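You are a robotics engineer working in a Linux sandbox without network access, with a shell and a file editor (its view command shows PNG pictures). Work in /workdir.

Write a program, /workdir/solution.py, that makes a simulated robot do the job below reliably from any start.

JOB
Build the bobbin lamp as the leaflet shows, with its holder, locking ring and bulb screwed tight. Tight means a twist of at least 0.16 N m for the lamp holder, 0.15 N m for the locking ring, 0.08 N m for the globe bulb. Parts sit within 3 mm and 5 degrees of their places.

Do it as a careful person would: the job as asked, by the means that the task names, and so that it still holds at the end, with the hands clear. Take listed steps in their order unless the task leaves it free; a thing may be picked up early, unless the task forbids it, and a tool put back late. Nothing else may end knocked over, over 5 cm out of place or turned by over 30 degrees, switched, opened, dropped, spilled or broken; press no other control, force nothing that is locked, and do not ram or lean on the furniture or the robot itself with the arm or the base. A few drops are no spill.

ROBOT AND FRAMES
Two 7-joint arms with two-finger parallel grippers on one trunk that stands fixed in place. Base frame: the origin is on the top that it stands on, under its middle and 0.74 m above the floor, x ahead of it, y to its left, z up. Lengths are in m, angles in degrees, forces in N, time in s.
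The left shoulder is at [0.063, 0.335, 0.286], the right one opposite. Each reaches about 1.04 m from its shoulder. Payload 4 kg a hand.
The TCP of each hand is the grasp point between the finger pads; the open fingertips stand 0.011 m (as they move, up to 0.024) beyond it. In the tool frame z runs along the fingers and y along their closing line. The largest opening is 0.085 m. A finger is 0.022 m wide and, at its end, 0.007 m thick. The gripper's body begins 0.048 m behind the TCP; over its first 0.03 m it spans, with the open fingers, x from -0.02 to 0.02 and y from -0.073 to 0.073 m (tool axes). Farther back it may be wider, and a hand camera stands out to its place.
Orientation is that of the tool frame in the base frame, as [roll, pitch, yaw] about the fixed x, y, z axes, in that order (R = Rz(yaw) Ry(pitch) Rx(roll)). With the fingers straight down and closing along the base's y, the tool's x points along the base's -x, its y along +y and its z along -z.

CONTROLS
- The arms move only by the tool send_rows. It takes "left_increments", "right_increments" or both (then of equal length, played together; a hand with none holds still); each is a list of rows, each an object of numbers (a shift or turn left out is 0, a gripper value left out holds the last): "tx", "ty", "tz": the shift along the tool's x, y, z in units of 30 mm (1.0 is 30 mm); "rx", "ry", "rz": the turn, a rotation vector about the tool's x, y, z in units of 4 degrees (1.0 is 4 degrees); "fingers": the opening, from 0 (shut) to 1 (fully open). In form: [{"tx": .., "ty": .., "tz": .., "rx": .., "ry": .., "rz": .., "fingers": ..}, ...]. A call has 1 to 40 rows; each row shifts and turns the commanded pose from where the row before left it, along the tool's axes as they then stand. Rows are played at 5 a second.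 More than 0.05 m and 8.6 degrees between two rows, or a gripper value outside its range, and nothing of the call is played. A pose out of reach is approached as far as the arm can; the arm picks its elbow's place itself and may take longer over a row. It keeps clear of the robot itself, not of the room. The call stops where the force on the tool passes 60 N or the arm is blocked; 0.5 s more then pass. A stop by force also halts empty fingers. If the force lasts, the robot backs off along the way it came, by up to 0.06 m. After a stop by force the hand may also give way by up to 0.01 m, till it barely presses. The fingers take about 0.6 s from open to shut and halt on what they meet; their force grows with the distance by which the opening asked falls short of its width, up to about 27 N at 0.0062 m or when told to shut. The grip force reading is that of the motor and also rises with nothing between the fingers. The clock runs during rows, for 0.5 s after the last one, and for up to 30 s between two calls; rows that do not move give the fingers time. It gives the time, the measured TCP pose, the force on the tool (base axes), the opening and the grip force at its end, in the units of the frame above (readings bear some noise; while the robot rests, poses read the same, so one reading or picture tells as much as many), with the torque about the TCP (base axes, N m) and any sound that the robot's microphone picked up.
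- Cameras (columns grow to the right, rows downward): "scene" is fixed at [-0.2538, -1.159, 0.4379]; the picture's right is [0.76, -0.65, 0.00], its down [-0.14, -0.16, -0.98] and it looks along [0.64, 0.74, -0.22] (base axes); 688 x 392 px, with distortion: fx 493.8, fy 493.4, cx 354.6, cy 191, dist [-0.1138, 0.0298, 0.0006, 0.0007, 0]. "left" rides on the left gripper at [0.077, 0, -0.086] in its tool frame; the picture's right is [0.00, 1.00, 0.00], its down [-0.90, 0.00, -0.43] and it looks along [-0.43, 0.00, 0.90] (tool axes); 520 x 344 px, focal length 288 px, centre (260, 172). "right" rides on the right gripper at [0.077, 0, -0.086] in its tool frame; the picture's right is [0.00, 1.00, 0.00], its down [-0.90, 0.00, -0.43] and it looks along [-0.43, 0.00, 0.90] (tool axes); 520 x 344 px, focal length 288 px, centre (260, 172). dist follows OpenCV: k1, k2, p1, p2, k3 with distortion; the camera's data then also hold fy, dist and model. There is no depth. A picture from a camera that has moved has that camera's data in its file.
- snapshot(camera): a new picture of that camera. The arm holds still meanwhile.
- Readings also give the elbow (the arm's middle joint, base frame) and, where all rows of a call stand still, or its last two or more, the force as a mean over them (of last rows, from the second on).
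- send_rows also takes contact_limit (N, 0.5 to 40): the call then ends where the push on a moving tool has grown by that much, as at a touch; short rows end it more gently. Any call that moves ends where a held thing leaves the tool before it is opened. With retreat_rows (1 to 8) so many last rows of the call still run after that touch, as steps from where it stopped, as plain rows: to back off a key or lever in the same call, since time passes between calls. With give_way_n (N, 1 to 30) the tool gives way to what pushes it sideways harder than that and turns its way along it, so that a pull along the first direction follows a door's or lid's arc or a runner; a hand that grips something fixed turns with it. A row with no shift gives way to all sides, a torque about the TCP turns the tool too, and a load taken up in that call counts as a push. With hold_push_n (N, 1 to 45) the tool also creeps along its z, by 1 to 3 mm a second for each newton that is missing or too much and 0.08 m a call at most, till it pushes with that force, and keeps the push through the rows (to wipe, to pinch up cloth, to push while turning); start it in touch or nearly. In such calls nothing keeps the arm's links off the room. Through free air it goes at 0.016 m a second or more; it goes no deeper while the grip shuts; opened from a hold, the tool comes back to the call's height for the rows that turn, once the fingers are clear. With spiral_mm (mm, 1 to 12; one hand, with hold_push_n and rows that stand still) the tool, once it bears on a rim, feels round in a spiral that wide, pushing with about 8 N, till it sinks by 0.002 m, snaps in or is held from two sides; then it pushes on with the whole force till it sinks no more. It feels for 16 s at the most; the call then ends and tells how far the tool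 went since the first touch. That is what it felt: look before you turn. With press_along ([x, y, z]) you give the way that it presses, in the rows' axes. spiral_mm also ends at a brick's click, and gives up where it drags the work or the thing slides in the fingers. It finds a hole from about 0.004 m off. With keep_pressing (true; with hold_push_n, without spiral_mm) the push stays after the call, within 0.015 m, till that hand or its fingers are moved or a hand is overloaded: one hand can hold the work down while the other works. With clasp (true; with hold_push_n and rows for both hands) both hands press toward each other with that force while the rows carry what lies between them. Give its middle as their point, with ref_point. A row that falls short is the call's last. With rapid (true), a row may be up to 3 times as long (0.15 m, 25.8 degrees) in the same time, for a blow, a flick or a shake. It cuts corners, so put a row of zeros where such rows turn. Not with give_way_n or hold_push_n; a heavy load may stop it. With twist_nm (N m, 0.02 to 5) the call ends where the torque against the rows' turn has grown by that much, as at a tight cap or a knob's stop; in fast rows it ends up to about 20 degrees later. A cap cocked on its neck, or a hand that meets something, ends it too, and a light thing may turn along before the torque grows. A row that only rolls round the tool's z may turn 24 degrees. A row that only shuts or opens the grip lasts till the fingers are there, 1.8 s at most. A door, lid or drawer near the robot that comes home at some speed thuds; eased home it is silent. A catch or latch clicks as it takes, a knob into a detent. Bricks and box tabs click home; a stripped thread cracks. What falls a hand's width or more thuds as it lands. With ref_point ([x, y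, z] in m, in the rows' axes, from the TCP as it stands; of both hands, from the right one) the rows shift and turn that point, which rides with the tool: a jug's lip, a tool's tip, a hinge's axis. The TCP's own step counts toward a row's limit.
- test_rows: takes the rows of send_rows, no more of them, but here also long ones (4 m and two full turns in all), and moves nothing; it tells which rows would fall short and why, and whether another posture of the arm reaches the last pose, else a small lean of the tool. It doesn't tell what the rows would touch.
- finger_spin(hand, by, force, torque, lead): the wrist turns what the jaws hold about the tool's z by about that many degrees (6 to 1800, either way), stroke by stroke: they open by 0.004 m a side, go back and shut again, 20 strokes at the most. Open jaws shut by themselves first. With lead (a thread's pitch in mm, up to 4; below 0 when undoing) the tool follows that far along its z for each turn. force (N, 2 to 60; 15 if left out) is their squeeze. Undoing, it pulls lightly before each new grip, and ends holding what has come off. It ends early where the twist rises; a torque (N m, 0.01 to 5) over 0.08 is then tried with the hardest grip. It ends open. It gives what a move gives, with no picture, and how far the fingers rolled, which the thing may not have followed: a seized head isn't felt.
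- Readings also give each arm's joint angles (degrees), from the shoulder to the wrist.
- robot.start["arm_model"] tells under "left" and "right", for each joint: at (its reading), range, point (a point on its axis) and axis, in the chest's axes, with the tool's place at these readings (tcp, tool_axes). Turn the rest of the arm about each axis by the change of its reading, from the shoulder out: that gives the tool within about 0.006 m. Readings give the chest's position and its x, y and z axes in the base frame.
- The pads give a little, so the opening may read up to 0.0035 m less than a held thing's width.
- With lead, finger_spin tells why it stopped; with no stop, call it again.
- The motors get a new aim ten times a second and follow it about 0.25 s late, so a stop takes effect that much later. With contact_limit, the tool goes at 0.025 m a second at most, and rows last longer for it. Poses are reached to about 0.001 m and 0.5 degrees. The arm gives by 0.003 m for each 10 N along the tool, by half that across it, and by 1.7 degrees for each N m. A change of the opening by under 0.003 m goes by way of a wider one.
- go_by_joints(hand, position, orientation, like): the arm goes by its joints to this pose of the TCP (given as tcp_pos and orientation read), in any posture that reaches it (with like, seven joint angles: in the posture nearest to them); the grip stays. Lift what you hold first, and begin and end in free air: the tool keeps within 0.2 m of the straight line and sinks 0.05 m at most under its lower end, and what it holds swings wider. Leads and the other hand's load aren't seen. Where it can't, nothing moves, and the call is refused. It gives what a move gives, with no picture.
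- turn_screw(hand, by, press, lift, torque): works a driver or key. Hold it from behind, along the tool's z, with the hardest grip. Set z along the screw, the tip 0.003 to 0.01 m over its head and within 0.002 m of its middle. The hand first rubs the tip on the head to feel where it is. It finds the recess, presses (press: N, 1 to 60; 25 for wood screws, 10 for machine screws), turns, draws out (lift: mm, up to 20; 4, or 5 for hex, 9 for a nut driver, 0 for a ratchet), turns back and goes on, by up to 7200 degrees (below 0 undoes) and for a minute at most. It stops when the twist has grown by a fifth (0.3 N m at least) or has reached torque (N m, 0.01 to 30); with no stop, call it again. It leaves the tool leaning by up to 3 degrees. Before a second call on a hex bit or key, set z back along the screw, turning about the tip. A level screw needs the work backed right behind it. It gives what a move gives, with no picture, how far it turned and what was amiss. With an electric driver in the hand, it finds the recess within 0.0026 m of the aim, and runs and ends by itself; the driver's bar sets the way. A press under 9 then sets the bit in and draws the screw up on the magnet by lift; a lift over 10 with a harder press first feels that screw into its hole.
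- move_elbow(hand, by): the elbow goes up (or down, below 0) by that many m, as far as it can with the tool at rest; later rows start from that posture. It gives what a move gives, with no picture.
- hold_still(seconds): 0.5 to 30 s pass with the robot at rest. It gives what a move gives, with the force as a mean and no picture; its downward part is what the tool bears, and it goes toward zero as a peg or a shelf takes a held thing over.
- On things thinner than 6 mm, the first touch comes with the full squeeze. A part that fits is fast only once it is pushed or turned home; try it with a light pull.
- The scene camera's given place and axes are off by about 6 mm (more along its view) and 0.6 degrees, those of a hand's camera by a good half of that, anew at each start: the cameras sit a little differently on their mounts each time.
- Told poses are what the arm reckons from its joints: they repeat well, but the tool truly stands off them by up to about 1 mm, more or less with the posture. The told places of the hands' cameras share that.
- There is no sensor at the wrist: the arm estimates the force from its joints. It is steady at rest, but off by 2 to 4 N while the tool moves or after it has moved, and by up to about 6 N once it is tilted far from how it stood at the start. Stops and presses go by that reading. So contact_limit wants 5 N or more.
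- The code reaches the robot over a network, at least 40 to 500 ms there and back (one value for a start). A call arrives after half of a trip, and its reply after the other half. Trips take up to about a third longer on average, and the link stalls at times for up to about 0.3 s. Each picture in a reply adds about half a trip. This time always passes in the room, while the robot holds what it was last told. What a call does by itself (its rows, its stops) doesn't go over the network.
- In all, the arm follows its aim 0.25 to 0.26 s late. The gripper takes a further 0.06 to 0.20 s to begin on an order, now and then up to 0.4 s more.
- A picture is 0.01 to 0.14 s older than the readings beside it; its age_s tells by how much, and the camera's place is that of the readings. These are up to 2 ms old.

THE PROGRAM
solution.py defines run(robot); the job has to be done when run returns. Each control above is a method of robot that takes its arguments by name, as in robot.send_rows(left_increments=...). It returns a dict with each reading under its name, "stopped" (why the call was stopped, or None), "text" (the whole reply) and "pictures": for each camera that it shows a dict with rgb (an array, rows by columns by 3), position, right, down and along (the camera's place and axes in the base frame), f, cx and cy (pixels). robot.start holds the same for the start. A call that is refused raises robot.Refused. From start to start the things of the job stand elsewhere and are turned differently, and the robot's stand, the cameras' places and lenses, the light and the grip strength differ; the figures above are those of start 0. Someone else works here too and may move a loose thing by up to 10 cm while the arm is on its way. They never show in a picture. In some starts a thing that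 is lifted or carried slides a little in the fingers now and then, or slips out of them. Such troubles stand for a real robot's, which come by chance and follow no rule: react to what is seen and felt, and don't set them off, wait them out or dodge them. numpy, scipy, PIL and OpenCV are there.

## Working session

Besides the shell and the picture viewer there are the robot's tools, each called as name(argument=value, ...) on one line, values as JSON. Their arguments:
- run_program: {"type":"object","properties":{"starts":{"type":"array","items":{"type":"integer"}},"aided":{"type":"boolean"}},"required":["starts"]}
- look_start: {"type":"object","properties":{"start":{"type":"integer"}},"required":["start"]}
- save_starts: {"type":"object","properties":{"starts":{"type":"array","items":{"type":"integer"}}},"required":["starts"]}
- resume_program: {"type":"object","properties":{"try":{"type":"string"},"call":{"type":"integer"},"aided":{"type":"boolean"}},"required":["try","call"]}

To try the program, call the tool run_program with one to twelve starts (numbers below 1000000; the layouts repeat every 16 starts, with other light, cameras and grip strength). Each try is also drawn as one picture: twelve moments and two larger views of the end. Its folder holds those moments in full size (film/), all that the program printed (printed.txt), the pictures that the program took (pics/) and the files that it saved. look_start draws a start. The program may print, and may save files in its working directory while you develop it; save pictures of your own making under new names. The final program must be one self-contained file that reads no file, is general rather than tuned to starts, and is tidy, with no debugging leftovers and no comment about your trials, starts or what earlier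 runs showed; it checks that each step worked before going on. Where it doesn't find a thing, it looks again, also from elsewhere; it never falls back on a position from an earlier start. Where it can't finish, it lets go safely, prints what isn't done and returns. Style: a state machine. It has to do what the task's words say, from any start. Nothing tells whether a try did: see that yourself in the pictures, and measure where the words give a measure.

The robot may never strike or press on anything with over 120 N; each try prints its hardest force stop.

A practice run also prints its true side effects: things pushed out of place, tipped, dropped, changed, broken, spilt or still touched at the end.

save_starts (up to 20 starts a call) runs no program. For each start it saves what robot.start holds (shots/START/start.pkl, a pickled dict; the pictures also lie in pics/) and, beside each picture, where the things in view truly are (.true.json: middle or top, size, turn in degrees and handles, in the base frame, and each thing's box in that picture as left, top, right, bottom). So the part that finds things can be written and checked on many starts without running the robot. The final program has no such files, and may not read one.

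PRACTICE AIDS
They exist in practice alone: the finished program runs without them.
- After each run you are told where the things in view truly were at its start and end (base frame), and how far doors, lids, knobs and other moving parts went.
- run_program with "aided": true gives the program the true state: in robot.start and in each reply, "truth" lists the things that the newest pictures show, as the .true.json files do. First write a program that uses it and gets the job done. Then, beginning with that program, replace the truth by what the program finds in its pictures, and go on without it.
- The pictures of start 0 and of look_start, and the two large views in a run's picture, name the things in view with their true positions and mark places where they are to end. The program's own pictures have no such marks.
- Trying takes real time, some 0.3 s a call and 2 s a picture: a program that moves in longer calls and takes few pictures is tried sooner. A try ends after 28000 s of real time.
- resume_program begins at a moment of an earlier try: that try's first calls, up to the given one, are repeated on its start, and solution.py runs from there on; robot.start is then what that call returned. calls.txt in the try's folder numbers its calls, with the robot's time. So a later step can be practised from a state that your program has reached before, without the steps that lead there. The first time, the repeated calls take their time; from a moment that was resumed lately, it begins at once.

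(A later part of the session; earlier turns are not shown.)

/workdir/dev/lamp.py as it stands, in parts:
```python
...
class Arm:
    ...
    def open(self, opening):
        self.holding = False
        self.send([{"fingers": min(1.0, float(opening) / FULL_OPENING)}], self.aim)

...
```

View /workdir/pics/a.png

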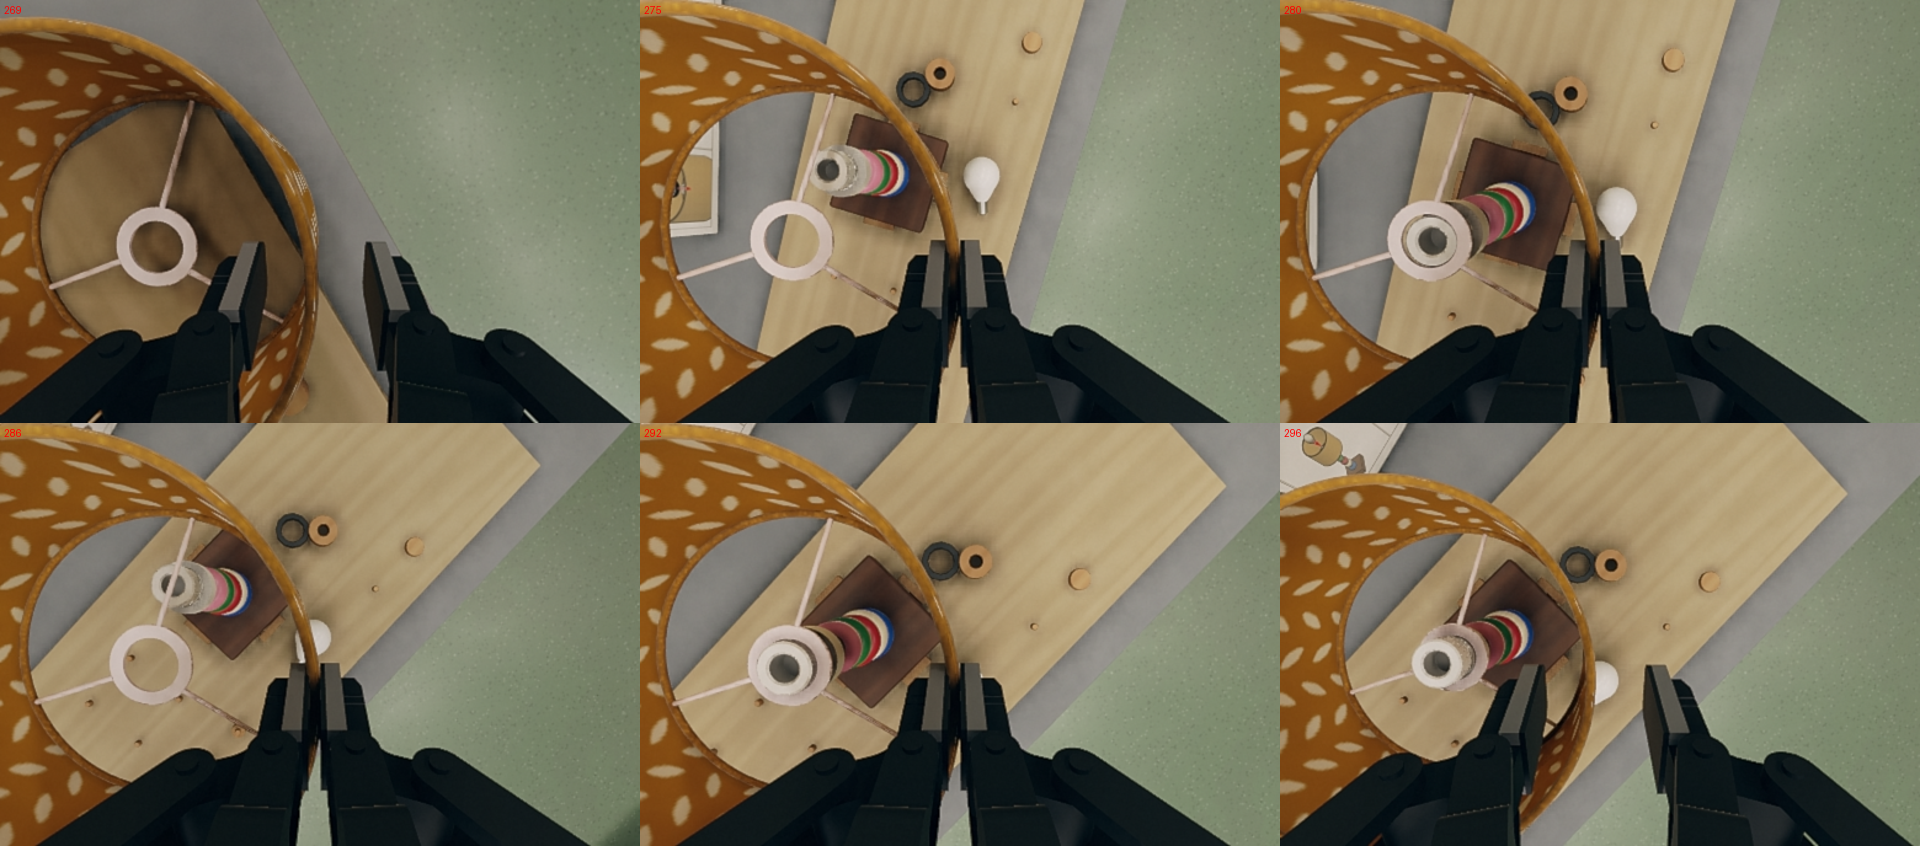

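run_program(starts=[4101,4230,4375,4488,4519,4642,4763,4804,4957,5066,5183,5292])

```text
start 4101: the program ran to its end; ended at 759 s after 291 calls; force stops 0; side effects: none; picture: runs/042_start4101/film.png
truly, at the start (base frame, m): wooden bobbin middle [0.357, -0.043, 0.022], turned 69.0 degrees; brass spacer middle [0.45, -0.276, 0.024], turned 0.0 degrees; wooden bobbin middle [0.249, -0.212, 0.022], turned -43.0 degrees; brass spacer middle [0.39, -0.276, 0.024], turned 0.0 degrees; wooden bobbin middle [0.723, -0.362, 0.01], turned 97.0 degrees; brass spacer middle [0.33, -0.276, 0.024], turned 0.0 degrees; wooden bobbin middle [0.57, -0.305, 0.022], turned -101.0 degrees; brass spacer middle [0.27, -0.276, 0.024], turned 0.0 degrees; wooden bobbin middle [0.228, -0.032, 0.022], turned 162.0 degrees; neck collar middle [0.275, -0.37, 0.006], turned 11.0 degrees; leaf shade middle [0.911, -0.081, 0.061], turned -14.0 degrees; lamp holder middle [0.411, -0.137, 0.041], turned 5.0 degrees; locking ring middle [0.634, -0.295, 0.018], turned 25.0 degrees; globe bulb middle [0.739, -0.045, 0.05], turned -71.0 degrees; lamp plinth middle [0.58, -0.151, 0.103], turned 0.0 degrees; lamp leaflet middle [0.585, 0.206, 0.133], turned -8.0 degrees
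truly, at the end (base frame, m): wooden bobbin middle [0.58, -0.151, 0.05], turned -76.0 degrees; brass spacer middle [0.58, -0.152, 0.064], turned -3.0 degrees; wooden bobbin middle [0.58, -0.152, 0.078], turned -3.0 degrees; brass spacer middle [0.58, -0.15, 0.092], turned -18.0 degrees; wooden bobbin middle [0.581, -0.152, 0.106], turned 42.0 degrees; brass spacer middle [0.581, -0.151, 0.119], turned 7.0 degrees; wooden bobbin middle [0.581, -0.151, 0.133], turned -108.0 degrees; brass spacer middle [0.58, -0.151, 0.147], turned 9.0 degrees; wooden bobbin middle [0.581, -0.152, 0.161], turned 144.0 degrees; leaf shade middle [0.58, -0.151, 0.241], turned -5.0 degrees; locking ring middle [0.58, -0.151, 0.226], turned 63.0 degrees; globe bulb middle [0.58, -0.151, 0.263], turned -79.0 degrees; lamp leaflet middle [0.585, 0.206, 0.133], turned -8.0 degrees; lamp plinth middle [0.58, -0.151, 0.103], turned -3.0 degrees
The lamp is built.

start 4230: the program ran to its end; ended at 858 s after 325 calls; force stops 0; side effects: none; picture: runs/042_start4230/film.png
truly, at the start (base frame, m): wooden bobbin middle [0.187, -0.244, 0.022], turned 160.0 degrees; brass spacer middle [0.45, -0.276, 0.024], turned 0.0 degrees; wooden bobbin middle [0.372, -0.074, 0.022], turned -98.0 degrees; brass spacer middle [0.39, -0.276, 0.024], turned 0.0 degrees; wooden bobbin middle [0.464, -0.208, 0.022], turned -27.0 degrees; brass spacer middle [0.33, -0.276, 0.024], turned 0.0 degrees; wooden bobbin middle [0.469, -0.111, 0.022], turned 108.0 degrees; brass spacer middle [0.27, -0.276, 0.024], turned 0.0 degrees; wooden bobbin middle [0.367, -0.172, 0.022], turned -175.0 degrees; neck collar middle [0.249, -0.235, 0.018], turned 83.0 degrees; leaf shade middle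 [0.9, -0.241, 0.061], turned 117.0 degrees; lamp holder middle [0.602, -0.365, 0.029], turned -180.0 degrees; locking ring middle [0.682, -0.027, 0.016], turned 150.0 degrees; globe bulb middle [0.528, -0.317, 0.05], turned 179.0 degrees; lamp leaflet middle [0.653, 0.147, 0.133], turned 0.0 degrees; lamp plinth middle [0.58, -0.151, 0.103], turned 0.0 degrees
truly, at the end (base frame, m): wooden bobbin middle [0.58, -0.151, 0.05], turned 65.0 degrees; brass spacer middle [0.58, -0.151, 0.064], turned 5.0 degrees; wooden bobbin middle [0.579, -0.151, 0.078], turned -99.0 degrees; brass spacer middle [0.579, -0.151, 0.092], turned 8.0 degrees; wooden bobbin middle [0.58, -0.151, 0.106], turned -33.0 degrees; brass spacer middle [0.58, -0.151, 0.119], turned 4.0 degrees; wooden bobbin middle [0.58, -0.152, 0.133], turned 101.0 degrees; brass spacer middle [0.581, -0.151, 0.147], turned -11.0 degrees; wooden bobbin middle [0.58, -0.151, 0.161], turned 176.0 degrees; leaf shade middle [0.58, -0.151, 0.241], turned 158.0 degrees; lamp holder middle [0.58, -0.151, 0.214], turned -178.0 degrees; locking ring middle [0.58, -0.151, 0.226], turned 92.0 degrees; globe bulb middle [0.58, -0.151, 0.263], turned -173.0 degrees; lamp plinth middle [0.58, -0.151, 0.103], turned -3.0 degrees; lamp leaflet middle [0.653, 0.147, 0.133], turned 0.0 degrees
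first spacer: it does not go on
The lamp is built.

start 4375: the program ran to its end; ended at 858 s after 302 calls; force stops 0; side effects: none; picture: runs/042_start4375/film.png
truly, at the start (base frame, m): wooden bobbin middle [0.472, -0.023, 0.019], turned 28.0 degrees; brass spacer middle [0.45, -0.276, 0.024], turned 0.0 degrees; wooden bobbin middle [0.286, -0.339, 0.019], turned 78.0 degrees; brass spacer middle [0.39, -0.276, 0.024], turned 0.0 degrees; wooden bobbin middle [0.434, -0.339, 0.018], turned 148.0 degrees; brass spacer middle [0.33, -0.276, 0.024], turned 0.0 degrees; wooden bobbin middle [0.699, -0.105, 0.022], turned -171.0 degrees; brass spacer middle [0.27, -0.276, 0.024], turned 0.0 degrees; wooden bobbin middle [0.192, -0.201, 0.022], turned -140.0 degrees; neck collar middle [0.307, -0.045, 0.018], turned -112.0 degrees; leaf shade middle [0.941, -0.196, 0.061], turned -41.0 degrees; lamp holder middle [0.409, -0.132, 0.041], turned -88.0 degrees; locking ring middle [0.513, -0.258, 0.018], turned -134.0 degrees; globe bulb middle [0.623, -0.021, 0.038], turned 33.0 degrees; lamp leaflet middle [0.635, 0.155, 0.133], turned -2.0 degrees; lamp plinth middle [0.58, -0.151, 0.103], turned 0.0 degrees
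truly, at the end (base frame, m): wooden bobbin middle [0.58, -0.152, 0.05], turned -80.0 degrees; brass spacer middle [0.58, -0.15, 0.064], turned 11.0 degrees; wooden bobbin middle [0.581, -0.151, 0.078], turned -153.0 degrees; brass spacer middle [0.58, -0.151, 0.092], turned 12.0 degrees; wooden bobbin middle [0.58, -0.151, 0.106], turned -108.0 degrees; brass spacer middle [0.58, -0.151, 0.119], turned -2.0 degrees; wooden bobbin middle [0.58, -0.151, 0.133], turned -167.0 degrees; brass spacer middle [0.58, -0.15, 0.147], turned 8.0 degrees; wooden bobbin middle [0.581, -0.151, 0.161], turned -115.0 degrees; leaf shade middle [0.58, -0.151, 0.241], turned -46.0 degrees; lamp holder middle [0.58, -0.151, 0.214], turned -98.0 degrees; locking ring middle [0.58, -0.151, 0.226], turned 13.0 degrees; globe bulb middle [0.58, -0.151, 0.263], turned -65.0 degrees; lamp leaflet middle [0.635, 0.155, 0.133], turned -2.0 degrees; lamp plinth middle [0.58, -0.151, 0.103], turned -3.0 degrees
shade: the fingers met something on the way down
The lamp is built.

start 4488: the program ran to its end; ended at 836 s after 290 calls; force stops 0; side effects: none; picture: runs/042_start4488/film.png
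truly, at the start (base frame, m): wooden bobbin middle [0.694, -0.081, 0.022], turned -114.0 degrees; brass spacer middle [0.45, -0.276, 0.024], turned 0.0 degrees; wooden bobbin middle [0.537, -0.04, 0.022], turned -178.0 degrees; brass spacer middle [0.39, -0.276, 0.024], turned 0.0 degrees; wooden bobbin middle [0.197, -0.187, 0.022], turned 55.0 degrees; brass spacer middle [0.33, -0.276, 0.024], turned 0.0 degrees; wooden bobbin middle [0.26, -0.02, 0.016], turned 125.0 degrees; brass spacer middle [0.27, -0.276, 0.024], turned 0.0 degrees; wooden bobbin middle [0.528, -0.343, 0.016], turned -77.0 degrees; neck collar middle [0.339, -0.064, 0.018], turned -169.0 degrees; leaf shade middle [0.975, -0.135, 0.061], turned 69.0 degrees; lamp holder middle [0.519, -0.27, 0.041], turned 110.0 degrees; locking ring middle [0.861, -0.302, 0.018], turned 44.0 degrees; globe bulb middle [0.634, -0.35, 0.038], turned -86.0 degrees; lamp leaflet middle [0.499, 0.164, 0.133], turned -2.0 degrees; lamp plinth middle [0.58, -0.151, 0.103], turned 0.0 degrees
truly, at the end (base frame, m): wooden bobbin middle [0.579, -0.151, 0.05], turned -122.0 degrees; brass spacer middle [0.58, -0.152, 0.064], turned -18.0 degrees; wooden bobbin middle [0.579, -0.151, 0.078], turned 174.0 degrees; brass spacer middle [0.579, -0.152, 0.092], turned 7.0 degrees; wooden bobbin middle [0.579, -0.152, 0.106], turned 76.0 degrees; brass spacer middle [0.58, -0.152, 0.119], turned -19.0 degrees; wooden bobbin middle [0.58, -0.152, 0.133], turned 53.0 degrees; brass spacer middle [0.58, -0.151, 0.147], turned 25.0 degrees; wooden bobbin middle [0.579, -0.152, 0.161], turned 3.0 degrees; leaf shade middle [0.58, -0.151, 0.241], turned 107.0 degrees; locking ring middle [0.58, -0.151, 0.226], turned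 37.0 degrees; globe bulb middle [0.58, -0.151, 0.263], turned -69.0 degrees; lamp leaflet middle [0.499, 0.164, 0.133], turned -2.0 degrees; lamp plinth middle [0.58, -0.151, 0.103], turned -3.0 degrees
The lamp is built.

start 4519: the program ran to its end; ended at 728 s after 294 calls; force stops 0; side effects: none; picture: runs/042_start4519/film.png
truly, at the start (base frame, m): wooden bobbin middle [0.472, -0.023, 0.019], turned 28.0 degrees; brass spacer middle [0.45, -0.276, 0.024], turned 0.0 degrees; wooden bobbin middle [0.286, -0.339, 0.019], turned 78.0 degrees; brass spacer middle [0.39, -0.276, 0.024], turned 0.0 degrees; wooden bobbin middle [0.434, -0.34, 0.018], turned 148.0 degrees; brass spacer middle [0.33, -0.276, 0.024], turned 0.0 degrees; wooden bobbin middle [0.699, -0.105, 0.022], turned -171.0 degrees; brass spacer middle [0.27, -0.276, 0.024], turned 0.0 degrees; wooden bobbin middle [0.192, -0.201, 0.022], turned -140.0 degrees; neck collar middle [0.307, -0.045, 0.018], turned -112.0 degrees; leaf shade middle [0.941, -0.196, 0.061], turned -41.0 degrees; lamp holder middle [0.409, -0.132, 0.041], turned -88.0 degrees; locking ring middle [0.513, -0.258, 0.018], turned -134.0 degrees; globe bulb middle [0.623, -0.021, 0.038], turned 32.0 degrees; lamp leaflet middle [0.635, 0.154, 0.133], turned -2.0 degrees; lamp plinth middle [0.58, -0.151, 0.103], turned 0.0 degrees
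truly, at the end (base frame, m): wooden bobbin middle [0.579, -0.151, 0.05], turned 29.0 degrees; brass spacer middle [0.58, -0.151, 0.064], turned -17.0 degrees; wooden bobbin middle [0.58, -0.151, 0.078], turned -142.0 degrees; brass spacer middle [0.58, -0.152, 0.092], turned -16.0 degrees; wooden bobbin middle [0.58, -0.151, 0.106], turned -90.0 degrees; brass spacer middle [0.58, -0.151, 0.119], turned -10.0 degrees; wooden bobbin middle [0.58, -0.152, 0.133], turned -179.0 degrees; brass spacer middle [0.579, -0.151, 0.147], turned 48.0 degrees; wooden bobbin middle [0.579, -0.152, 0.161], turned -143.0 degrees; leaf shade middle [0.58, -0.151, 0.241], turned -9.0 degrees; lamp holder middle [0.58, -0.151, 0.214], turned -96.0 degrees; locking ring middle [0.58, -0.151, 0.226], turned 19.0 degrees; globe bulb middle [0.58, -0.151, 0.263], turned -68.0 degrees; lamp leaflet middle [0.635, 0.154, 0.133], turned -2.0 degrees; lamp plinth middle [0.58, -0.151, 0.103], turned -3.0 degrees
The lamp is built.

start 4642: the program ran to its end; ended at 792 s after 287 calls; force stops 0; side effects: none; picture: runs/042_start4642/film.png
truly, at the start (base frame, m): wooden bobbin middle [0.401, -0.36, 0.01], turned -118.0 degrees; brass spacer middle [0.45, -0.276, 0.024], turned 0.0 degrees; wooden bobbin middle [0.267, -0.361, 0.01], turned -143.0 degrees; brass spacer middle [0.39, -0.276, 0.024], turned 0.0 degrees; wooden bobbin middle [0.577, -0.018, 0.016], turned 144.0 degrees; brass spacer middle [0.33, -0.276, 0.024], turned 0.0 degrees; wooden bobbin middle [0.509, -0.294, 0.022], turned -142.0 degrees; brass spacer middle [0.27, -0.276, 0.024], turned 0.0 degrees; wooden bobbin middle [0.195, -0.319, 0.022], turned 120.0 degrees; neck collar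 middle [0.252, -0.2, 0.018], turned -120.0 degrees; leaf shade middle [0.972, -0.144, 0.061], turned -110.0 degrees; lamp holder middle [0.645, -0.052, 0.041], turned 178.0 degrees; locking ring middle [0.603, -0.337, 0.016], turned 22.0 degrees; globe bulb middle [0.756, -0.363, 0.038], turned 67.0 degrees; lamp plinth middle [0.58, -0.151, 0.103], turned 0.0 degrees; lamp board middle [0.58, -0.181, 0.015], turned 0.0 degrees
truly, at the end (base frame, m): wooden bobbin middle [0.579, -0.151, 0.05], turned 131.0 degrees; brass spacer middle [0.58, -0.151, 0.064], turned 15.0 degrees; wooden bobbin middle [0.579, -0.152, 0.078], turned -121.0 degrees; brass spacer middle [0.58, -0.151, 0.092], turned 8.0 degrees; wooden bobbin middle [0.58, -0.151, 0.106], turned 110.0 degrees; brass spacer middle [0.58, -0.151, 0.119], turned -6.0 degrees; wooden bobbin middle [0.58, -0.152, 0.133], turned -138.0 degrees; brass spacer middle [0.58, -0.151, 0.147], turned 53.0 degrees; wooden bobbin middle [0.579, -0.151, 0.161], turned 52.0 degrees; leaf shade middle [0.58, -0.151, 0.241], turned -73.0 degrees; lamp holder middle [0.58, -0.151, 0.214], turned 169.0 degrees; locking ring middle [0.58, -0.151, 0.226], turned 88.0 degrees; globe bulb middle [0.58, -0.151, 0.263], turned 84.0 degrees; lamp leaflet middle [0.532, 0.193, 0.133], turned -6.0 degrees; lamp plinth middle [0.58, -0.151, 0.103], turned -3.0 degrees
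The lamp is built.

start 4763: the program ran to its end; ended at 752 s after 292 calls; force stops 0; side effects: none; picture: runs/042_start4763/film.png
truly, at the start (base frame, m): wooden bobbin middle [0.558, -0.033, 0.022], turned 85.0 degrees; brass spacer middle [0.45, -0.276, 0.024], turned 0.0 degrees; wooden bobbin middle [0.254, -0.339, 0.018], turned 126.0 degrees; brass spacer middle [0.39, -0.276, 0.024], turned 0.0 degrees; wooden bobbin middle [0.469, -0.175, 0.022], turned -92.0 degrees; brass spacer middle [0.33, -0.276, 0.024], turned 0.0 degrees; wooden bobbin middle [0.397, -0.075, 0.022], turned 166.0 degrees; brass spacer middle [0.27, -0.276, 0.024], turned 0.0 degrees; wooden bobbin middle [0.195, -0.216, 0.022], turned -1.0 degrees; neck collar middle [0.337, -0.033, 0.018], turned -105.0 degrees; leaf shade middle [0.893, -0.067, 0.061], turned -128.0 degrees; lamp holder middle [0.884, -0.26, 0.041], turned -167.0 degrees; locking ring middle [0.764, -0.357, 0.006], turned -53.0 degrees; globe bulb middle [0.68, -0.165, 0.05], turned 78.0 degrees; lamp leaflet middle [0.518, 0.167, 0.133], turned -17.0 degrees; lamp plinth middle [0.58, -0.151, 0.103], turned 0.0 degrees
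truly, at the end (base frame, m): wooden bobbin middle [0.58, -0.151, 0.05], turned 17.0 degrees; brass spacer middle [0.58, -0.151, 0.064], turned -16.0 degrees; wooden bobbin middle [0.579, -0.152, 0.078], turned -104.0 degrees; brass spacer middle [0.579, -0.151, 0.092], turned 17.0 degrees; wooden bobbin middle [0.58, -0.151, 0.106], turned -118.0 degrees; brass spacer middle [0.58, -0.151, 0.119], turned 2.0 degrees; wooden bobbin middle [0.58, -0.151, 0.133], turned 159.0 degrees; brass spacer middle [0.58, -0.151, 0.147], turned 48.0 degrees; wooden bobbin middle [0.58, -0.151, 0.161], turned 4.0 degrees; neck collar middle [0.58, -0.152, 0.177], turned -143.0 degrees; leaf shade middle [0.58, -0.151, 0.241], turned -107.0 degrees; locking ring middle [0.58, -0.151, 0.226], turned -134.0 degrees; globe bulb middle [0.58, -0.151, 0.263], turned 70.0 degrees; lamp leaflet middle [0.518, 0.167, 0.133], turned -17.0 degrees; lamp plinth middle [0.58, -0.151, 0.103], turned -3.0 degrees
The lamp is built.

start 4804: the program ran to its end; ended at 905 s after 307 calls; force stops 0; side effects: none; picture: runs/042_start4804/film.png
truly, at the start (base frame, m): wooden bobbin middle [0.188, -0.208, 0.022], turned -171.0 degrees; brass spacer middle [0.45, -0.276, 0.024], turned 0.0 degrees; wooden bobbin middle [0.588, -0.052, 0.022], turned -3.0 degrees; brass spacer middle [0.39, -0.276, 0.024], turned 0.0 degrees; wooden bobbin middle [0.692, -0.145, 0.022], turned 89.0 degrees; brass spacer middle [0.33, -0.276, 0.024], turned 0.0 degrees; wooden bobbin middle [0.535, -0.289, 0.022], turned -81.0 degrees; brass spacer middle [0.27, -0.276, 0.024], turned 0.0 degrees; wooden bobbin middle [0.247, -0.056, 0.022], turned 69.0 degrees; neck collar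 middle [0.648, -0.058, 0.018], turned 108.0 degrees; leaf shade middle [0.972, -0.097, 0.059], turned -9.0 degrees; lamp holder middle [0.6, -0.285, 0.041], turned -2.0 degrees; locking ring middle [0.925, -0.247, 0.018], turned -49.0 degrees; globe bulb middle [0.621, -0.353, 0.038], turned -71.0 degrees; lamp leaflet middle [0.553, 0.161, 0.133], turned 2.0 degrees; lamp plinth middle [0.58, -0.151, 0.103], turned 0.0 degrees
truly, at the end (base frame, m): wooden bobbin middle [0.58, -0.15, 0.05], turned 75.0 degrees; brass spacer middle [0.58, -0.15, 0.064], turned 15.0 degrees; wooden bobbin middle [0.579, -0.15, 0.078], turned -57.0 degrees; brass spacer middle [0.58, -0.151, 0.092], turned 15.0 degrees; wooden bobbin middle [0.579, -0.15, 0.106], turned 132.0 degrees; brass spacer middle [0.58, -0.151, 0.119], turned 3.0 degrees; wooden bobbin middle [0.58, -0.151, 0.133], turned -81.0 degrees; brass spacer middle [0.58, -0.15, 0.147], turned 50.0 degrees; wooden bobbin middle [0.58, -0.15, 0.161], turned 19.0 degrees; neck collar middle [0.58, -0.15, 0.177], turned 100.0 degrees; leaf shade middle [0.58, -0.151, 0.241], turned 82.0 degrees; lamp holder middle [0.58, -0.151, 0.214], turned 0.0 degrees; locking ring middle [0.58, -0.151, 0.226], turned 11.0 degrees; globe bulb middle [0.58, -0.151, 0.263], turned -63.0 degrees; lamp leaflet middle [0.553, 0.161, 0.133], turned 2.0 degrees; lamp plinth middle [0.58, -0.151, 0.103], turned -3.0 degrees
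The lamp is built.

start 4957: the program ran to its end; ended at 778 s after 313 calls; force stops 0; side effects: none; picture: runs/042_start4957/film.png
truly, at the start (base frame, m): wooden bobbin middle [0.172, -0.273, 0.019], turned -9.0 degrees; brass spacer middle [0.45, -0.276, 0.024], turned 0.0 degrees; wooden bobbin middle [0.391, -0.1, 0.022], turned -4.0 degrees; brass spacer middle [0.39, -0.276, 0.024], turned 0.0 degrees; wooden bobbin middle [0.488, -0.341, 0.017], turned 0.0 degrees; brass spacer middle [0.33, -0.276, 0.024], turned 0.0 degrees; wooden bobbin middle [0.302, -0.036, 0.022], turned -12.0 degrees; brass spacer middle [0.27, -0.276, 0.024], turned 0.0 degrees; wooden bobbin middle [0.181, -0.109, 0.022], turned 5.0 degrees; neck collar middle [0.636, -0.317, 0.018], turned 50.0 degrees; leaf shade middle [0.903, -0.272, 0.061], turned -131.0 degrees; lamp holder middle [0.524, 0.043, 0.019], turned -1.0 degrees; locking ring middle [0.69, -0.153, 0.018], turned -109.0 degrees; globe bulb middle [0.537, -0.274, 0.05], turned 22.0 degrees; lamp leaflet middle [0.632, 0.19, 0.133], turned 11.0 degrees; lamp plinth middle [0.58, -0.151, 0.103], turned 0.0 degrees
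truly, at the end (base frame, m): wooden bobbin middle [0.58, -0.15, 0.05], turned -108.0 degrees; brass spacer middle [0.58, -0.15, 0.064], turned -29.0 degrees; wooden bobbin middle [0.58, -0.15, 0.078], turned 10.0 degrees; brass spacer middle [0.58, -0.15, 0.092], turned 8.0 degrees; wooden bobbin middle [0.58, -0.151, 0.106], turned 100.0 degrees; brass spacer middle [0.581, -0.151, 0.119], turned 12.0 degrees; wooden bobbin middle [0.581, -0.15, 0.133], turned -30.0 degrees; brass spacer middle [0.58, -0.151, 0.147], turned 4.0 degrees; wooden bobbin middle [0.58, -0.15, 0.161], turned -33.0 degrees; neck collar middle [0.58, -0.15, 0.177], turned 51.0 degrees; leaf shade middle [0.58, -0.151, 0.241], turned -92.0 degrees; lamp holder middle [0.58, -0.151, 0.214], turned 18.0 degrees; locking ring middle [0.58, -0.151, 0.226], turned -122.0 degrees; globe bulb middle [0.58, -0.151, 0.263], turned 41.0 degrees; lamp leaflet middle [0.632, 0.19, 0.133], turned 11.0 degrees; lamp plinth middle [0.58, -0.151, 0.103], turned -3.0 degrees
The lamp is built.

start 5066: the program ran to its end; ended at 832 s after 326 calls; force stops 0; side effects: none; picture: runs/042_start5066/film.png
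truly, at the start (base frame, m): wooden bobbin middle [0.398, -0.075, 0.022], turned -68.0 degrees; brass spacer middle [0.45, -0.276, 0.024], turned 0.0 degrees; wooden bobbin middle [0.185, -0.295, 0.022], turned -76.0 degrees; brass spacer middle [0.39, -0.276, 0.024], turned 0.0 degrees; wooden bobbin middle [0.64, -0.038, 0.022], turned 107.0 degrees; brass spacer middle [0.33, -0.276, 0.024], turned 0.0 degrees; wooden bobbin middle [0.48, -0.015, 0.015], turned 128.0 degrees; brass spacer middle [0.27, -0.276, 0.024], turned 0.0 degrees; wooden bobbin middle [0.24, -0.189, 0.022], turned 136.0 degrees; neck collar middle [0.46, -0.318, 0.018], turned -93.0 degrees; leaf shade middle [0.932, -0.121, 0.061], turned -85.0 degrees; lamp holder middle [0.485, -0.109, 0.041], turned -93.0 degrees; locking ring middle [0.733, -0.265, 0.018], turned -139.0 degrees; globe bulb middle [0.788, -0.148, 0.05], turned -85.0 degrees; lamp plinth middle [0.58, -0.151, 0.103], turned 0.0 degrees; lamp leaflet middle [0.693, 0.158, 0.133], turned 8.0 degrees
truly, at the end (base frame, m): wooden bobbin middle [0.58, -0.151, 0.05], turned -171.0 degrees; brass spacer middle [0.58, -0.15, 0.064], turned 60.0 degrees; wooden bobbin middle [0.58, -0.15, 0.078], turned -150.0 degrees; brass spacer middle [0.581, -0.15, 0.092], turned 17.0 degrees; wooden bobbin middle [0.581, -0.15, 0.106], turned 107.0 degrees; brass spacer middle [0.581, -0.15, 0.119], turned 8.0 degrees; wooden bobbin middle [0.58, -0.15, 0.133], turned 27.0 degrees; brass spacer middle [0.58, -0.15, 0.147], turned 2.0 degrees; wooden bobbin middle [0.58, -0.15, 0.161], turned 118.0 degrees; neck collar middle [0.58, -0.15, 0.177], turned -90.0 degrees; leaf shade middle [0.58, -0.151, 0.241], turned -64.0 degrees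; lamp holder middle [0.58, -0.151, 0.214], turned -101.0 degrees; locking ring middle [0.58, -0.151, 0.226], turned -148.0 degrees; globe bulb middle [0.58, -0.151, 0.263], turned -81.0 degrees; lamp plinth middle [0.58, -0.151, 0.103], turned -3.0 degrees
first spacer: it does not go on
The lamp is built.

start 5183: the program ran to its end; ended at 726 s after 289 calls; force stops 0; side effects: none; picture: runs/042_start5183/film.png
truly, at the start (base frame, m): wooden bobbin middle [0.398, -0.016, 0.016], turned -175.0 degrees; brass spacer middle [0.45, -0.276, 0.024], turned 0.0 degrees; wooden bobbin middle [0.225, -0.117, 0.022], turned 64.0 degrees; brass spacer middle [0.39, -0.276, 0.024], turned 0.0 degrees; wooden bobbin middle [0.212, -0.264, 0.022], turned -45.0 degrees; brass spacer middle [0.33, -0.276, 0.024], turned 0.0 degrees; wooden bobbin middle [0.361, -0.09, 0.022], turned -8.0 degrees; brass spacer middle [0.27, -0.276, 0.024], turned 0.0 degrees; wooden bobbin middle [0.244, -0.02, 0.016], turned 41.0 degrees; neck collar middle [0.556, -0.053, 0.018], turned -20.0 degrees; leaf shade middle [0.958, -0.074, 0.058], turned -149.0 degrees; lamp holder middle [0.872, -0.321, 0.041], turned -155.0 degrees; locking ring middle [0.62, -0.263, 0.018], turned -150.0 degrees; globe bulb middle [0.528, -0.289, 0.05], turned -32.0 degrees; lamp leaflet middle [0.541, 0.169, 0.133], turned -12.0 degrees; lamp board middle [0.58, -0.181, 0.015], turned 0.0 degrees
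truly, at the end (base frame, m): wooden bobbin middle [0.58, -0.152, 0.05], turned 77.0 degrees; brass spacer middle [0.58, -0.151, 0.064], turned 0.0 degrees; wooden bobbin middle [0.58, -0.151, 0.078], turned 30.0 degrees; brass spacer middle [0.581, -0.151, 0.092], turned 7.0 degrees; wooden bobbin middle [0.58, -0.15, 0.106], turned -1.0 degrees; brass spacer middle [0.581, -0.151, 0.119], turned -17.0 degrees; wooden bobbin middle [0.58, -0.152, 0.133], turned -17.0 degrees; brass spacer middle [0.581, -0.151, 0.147], turned 4.0 degrees; wooden bobbin middle [0.58, -0.151, 0.161], turned -28.0 degrees; neck collar middle [0.581, -0.151, 0.177], turned -78.0 degrees; leaf shade middle [0.58, -0.151, 0.241], turned -59.0 degrees; lamp holder middle [0.58, -0.151, 0.214], turned -141.0 degrees; locking ring middle [0.58, -0.151, 0.226], turned 165.0 degrees; globe bulb middle [0.58, -0.151, 0.263], turned 48.0 degrees; lamp leaflet middle [0.541, 0.169, 0.133], turned -12.0 degrees; lamp plinth middle [0.58, -0.151, 0.103], turned -3.0 degrees
The lamp is built.

start 5292: the program ran to its end; ended at 829 s after 299 calls; force stops 0; side effects: none; picture: runs/042_start5292/film.png
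truly, at the start (base frame, m): wooden bobbin middle [0.46, -0.02, 0.018], turned -68.0 degrees; brass spacer middle [0.45, -0.276, 0.024], turned 0.0 degrees; wooden bobbin middle [0.195, -0.163, 0.022], turned -99.0 degrees; brass spacer middle [0.39, -0.276, 0.024], turned 0.0 degrees; wooden bobbin middle [0.296, -0.117, 0.022], turned 58.0 degrees; brass spacer middle [0.33, -0.276, 0.024], turned 0.0 degrees; wooden bobbin middle [0.516, -0.353, 0.01], turned -147.0 degrees; brass spacer middle [0.27, -0.276, 0.024], turned 0.0 degrees; wooden bobbin middle [0.405, -0.328, 0.022], turned -71.0 degrees; neck collar middle [0.212, -0.105, 0.018], turned -55.0 degrees; leaf shade middle [0.92, -0.063, 0.06], turned -99.0 degrees; lamp holder middle [0.582, -0.33, 0.041], turned 108.0 degrees; locking ring middle [0.824, -0.258, 0.018], turned -95.0 degrees; globe bulb middle [0.536, -0.046, 0.05], turned 102.0 degrees; lamp leaflet middle [0.561, 0.142, 0.133], turned 6.0 degrees; lamp plinth middle [0.58, -0.151, 0.103], turned 0.0 degrees
truly, at the end (base frame, m): wooden bobbin middle [0.58, -0.151, 0.05], turned -59.0 degrees; brass spacer middle [0.58, -0.151, 0.064], turned 16.0 degrees; wooden bobbin middle [0.58, -0.151, 0.078], turned -98.0 degrees; brass spacer middle [0.58, -0.151, 0.092], turned -14.0 degrees; wooden bobbin middle [0.58, -0.151, 0.106], turned 46.0 degrees; brass spacer middle [0.58, -0.151, 0.119], turned 3.0 degrees; wooden bobbin middle [0.58, -0.151, 0.133], turned 149.0 degrees; brass spacer middle [0.58, -0.15, 0.147], turned -8.0 degrees; wooden bobbin middle [0.58, -0.15, 0.161], turned -32.0 degrees; leaf shade middle [0.58, -0.151, 0.241], turned -73.0 degrees; lamp holder middle [0.58, -0.151, 0.214], turned 110.0 degrees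; globe bulb middle [0.58, -0.151, 0.263], turned 104.0 degrees; lamp leaflet middle [0.561, 0.142, 0.133], turned 6.0 degrees; lamp plinth middle [0.58, -0.151, 0.103], turned -3.0 degrees
The lamp is built.
```

```bash
cd /workdir; for s in 4230 5066; do sed -n '34,82p' runs/042_start$s/calls.txt | awk '{printf "%s:%s:%s ",$1,$2,substr($4,1,2)}'; echo; done
cat > dev/sheet.py <<'E'
# sheet.py RUNDIR:call,call ... -> pics/a.png from the pics folder
from PIL import Image,ImageDraw
import glob,json,sys,os
ims=[];W=int(os.environ.get('W',500));N=int(os.environ.get('N',4));H=W*344//520
for a in sys.argv[1:]:
    r,c=a.split(':');d=glob.glob('/workdir/runs/'+r)[0];lo,hi=map(int,c.split('-'))
    ns=sorted(int(f.split('/')[-1][:3]) for f in glob.glob(d+'/pics/*_right.png'))
    snaps=[int(l.split()[0]) for l in open(d+'/calls.txt') if 'snapshot' in l]
    for k,n in zip(snaps,ns[1:]):
        if lo<=k<=hi:
            im=Image.open(d+'/pics/%03d_right.png'%n).convert('RGB').resize((W,H));ImageDraw.Draw(im).text((4,4),'%s call %d pic %d'%(r[-4:],k,n),fill=(255,0,0));ims.append(im)
M=Image.new('RGB',(W*N,H*((len(ims)+N-1)//N)))
for i,im in enumerate(ims): M.paste(im,(i%N*W,i//N*H))
M.save('/workdir/pics/a.png')
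E
python dev/sheet.py 042_start4230:40-64 042_start5066:40-64
```

```text
34:71.7:se 35:71.9:sn 36:75.7:se 37:75.8:sn 38:78.6:se 39:78.7:sn 40:82.1:se 41:82.3:sn 42:83.6:se 43:84.8:se 44:86.5:se 45:88.9:se 46:89.1:sn 47:90.7:se 48:91.5:se 49:94.5:se 50:116.2:se 51:117.0:se 52:122.6:se 53:126.0:se 54:131.1:se 55:132.4:se 56:134.0:se 57:136.7:se 58:136.8:sn 59:140.2:se 60:140.3:sn 61:142.5:se 62:142.7:sn 63:145.6:se 64:145.7:sn 65:147.0:se 66:148.3:se 67:150.1:se 68:152.9:se 69:153.1:sn 70:154.4:se 71:155.3:se 72:158.3:se 73:162.1:se 74:163.4:se 75:164.8:se 76:164.9:sn 77:168.8:se 78:168.9:sn 79:171.6:se 80:171.8:sn 81:174.9:se 82:175.0:sn 
34:71.9:se 35:72.0:sn 36:75.5:se 37:75.6:sn 38:78.2:se 39:78.4:sn 40:81.8:se 41:81.9:sn 42:83.2:se 43:84.5:se 44:86.1:se 45:88.6:se 46:88.7:sn 47:90.3:se 48:91.1:se 49:94.1:se 50:115.9:se 51:116.7:se 52:122.4:se 53:125.9:se 54:131.2:se 55:132.5:se 56:134.1:se 57:136.8:se 58:136.9:sn 59:141.0:se 60:141.1:sn 61:144.0:se 62:144.1:sn 63:147.5:se 64:147.6:sn 65:148.7:se 66:150.0:se 67:151.6:se 68:154.6:se 69:154.7:sn 70:156.3:se 71:157.1:se 72:159.7:se 73:166.3:se 74:167.8:se 75:169.3:se 76:169.4:sn 77:173.6:se 78:173.7:sn 79:178.2:se 80:178.4:sn 81:180.2:se 82:180.5:sn 
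```

View /workdir/pics/a.png

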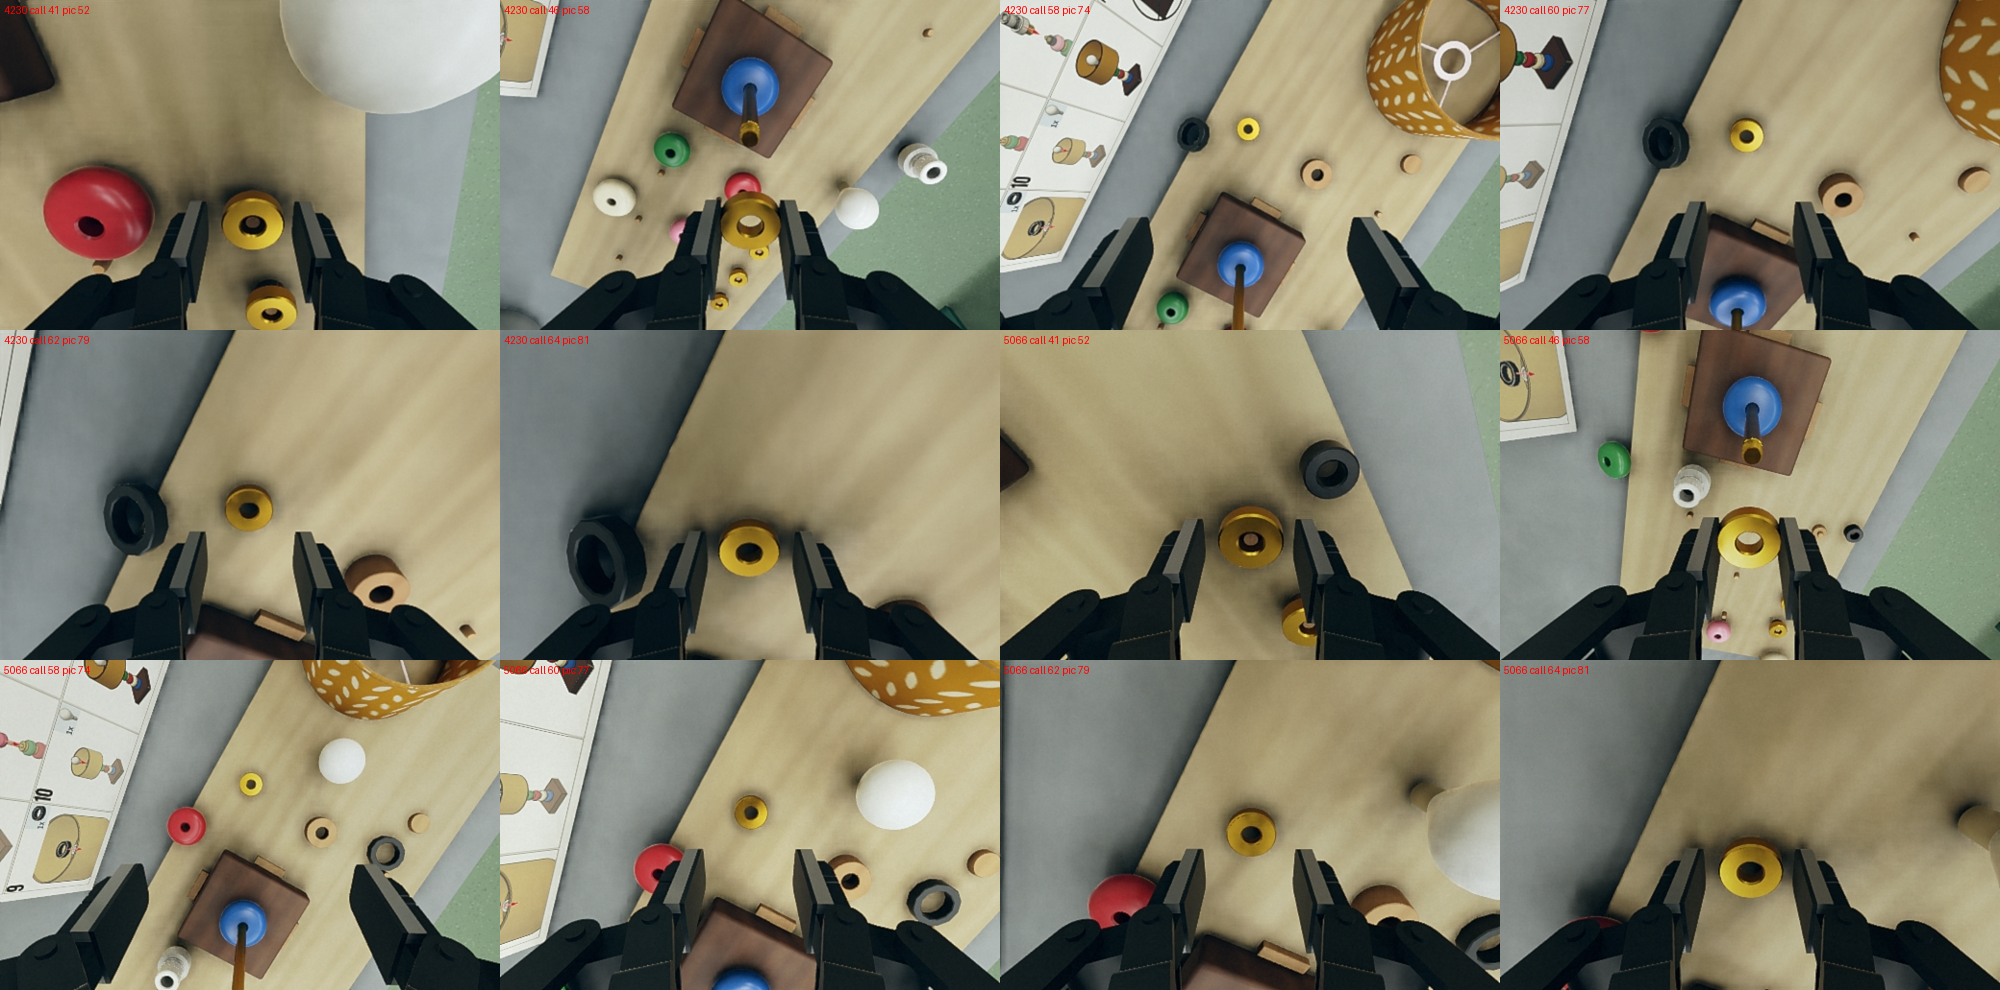

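```bash
cd /workdir && cmp solution.py dev/lamp_041.py && echo same && python3 -m py_compile solution.py && wc -l solution.py && grep -nE "open\(|pickle|truth|imwrite|np\.save|np\.load|imread" solution.py; grep -niE "#.*(trial|earlier run|start [0-9]|debug)" solution.py; sed -n 1,30p solution.py
```

```text
same
1877 solution.py
984:    def open(self, opening):
1498:        self.arm.open(self.plan.hold.grip.opening)
1727:            self.arm.open(grip.opening)
1810:                    arm.open(grip.opening)
"""Builds the bobbin lamp with the right arm, guided by the camera on its hand."""
import re
from collections import Counter
from contextlib import suppress
from copy import copy
from dataclasses import dataclass, field, replace
from enum import Enum
from functools import lru_cache
from itertools import product

import cv2
import numpy as np
from scipy.spatial.transform import Rotation

MM = 0.001
UP = np.array([0.0, 0.0, 1.0])


# ---------------------------------------------------------------- geometry

def unit(vector):
    return np.asarray(vector, float) / np.linalg.norm(vector)


def wrap(degrees):
    return (degrees + 180) % 360 - 180


def angle(a, b):
    return np.degrees(np.arccos(np.clip(unit(a) @ unit(b), -1, 1)))
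```

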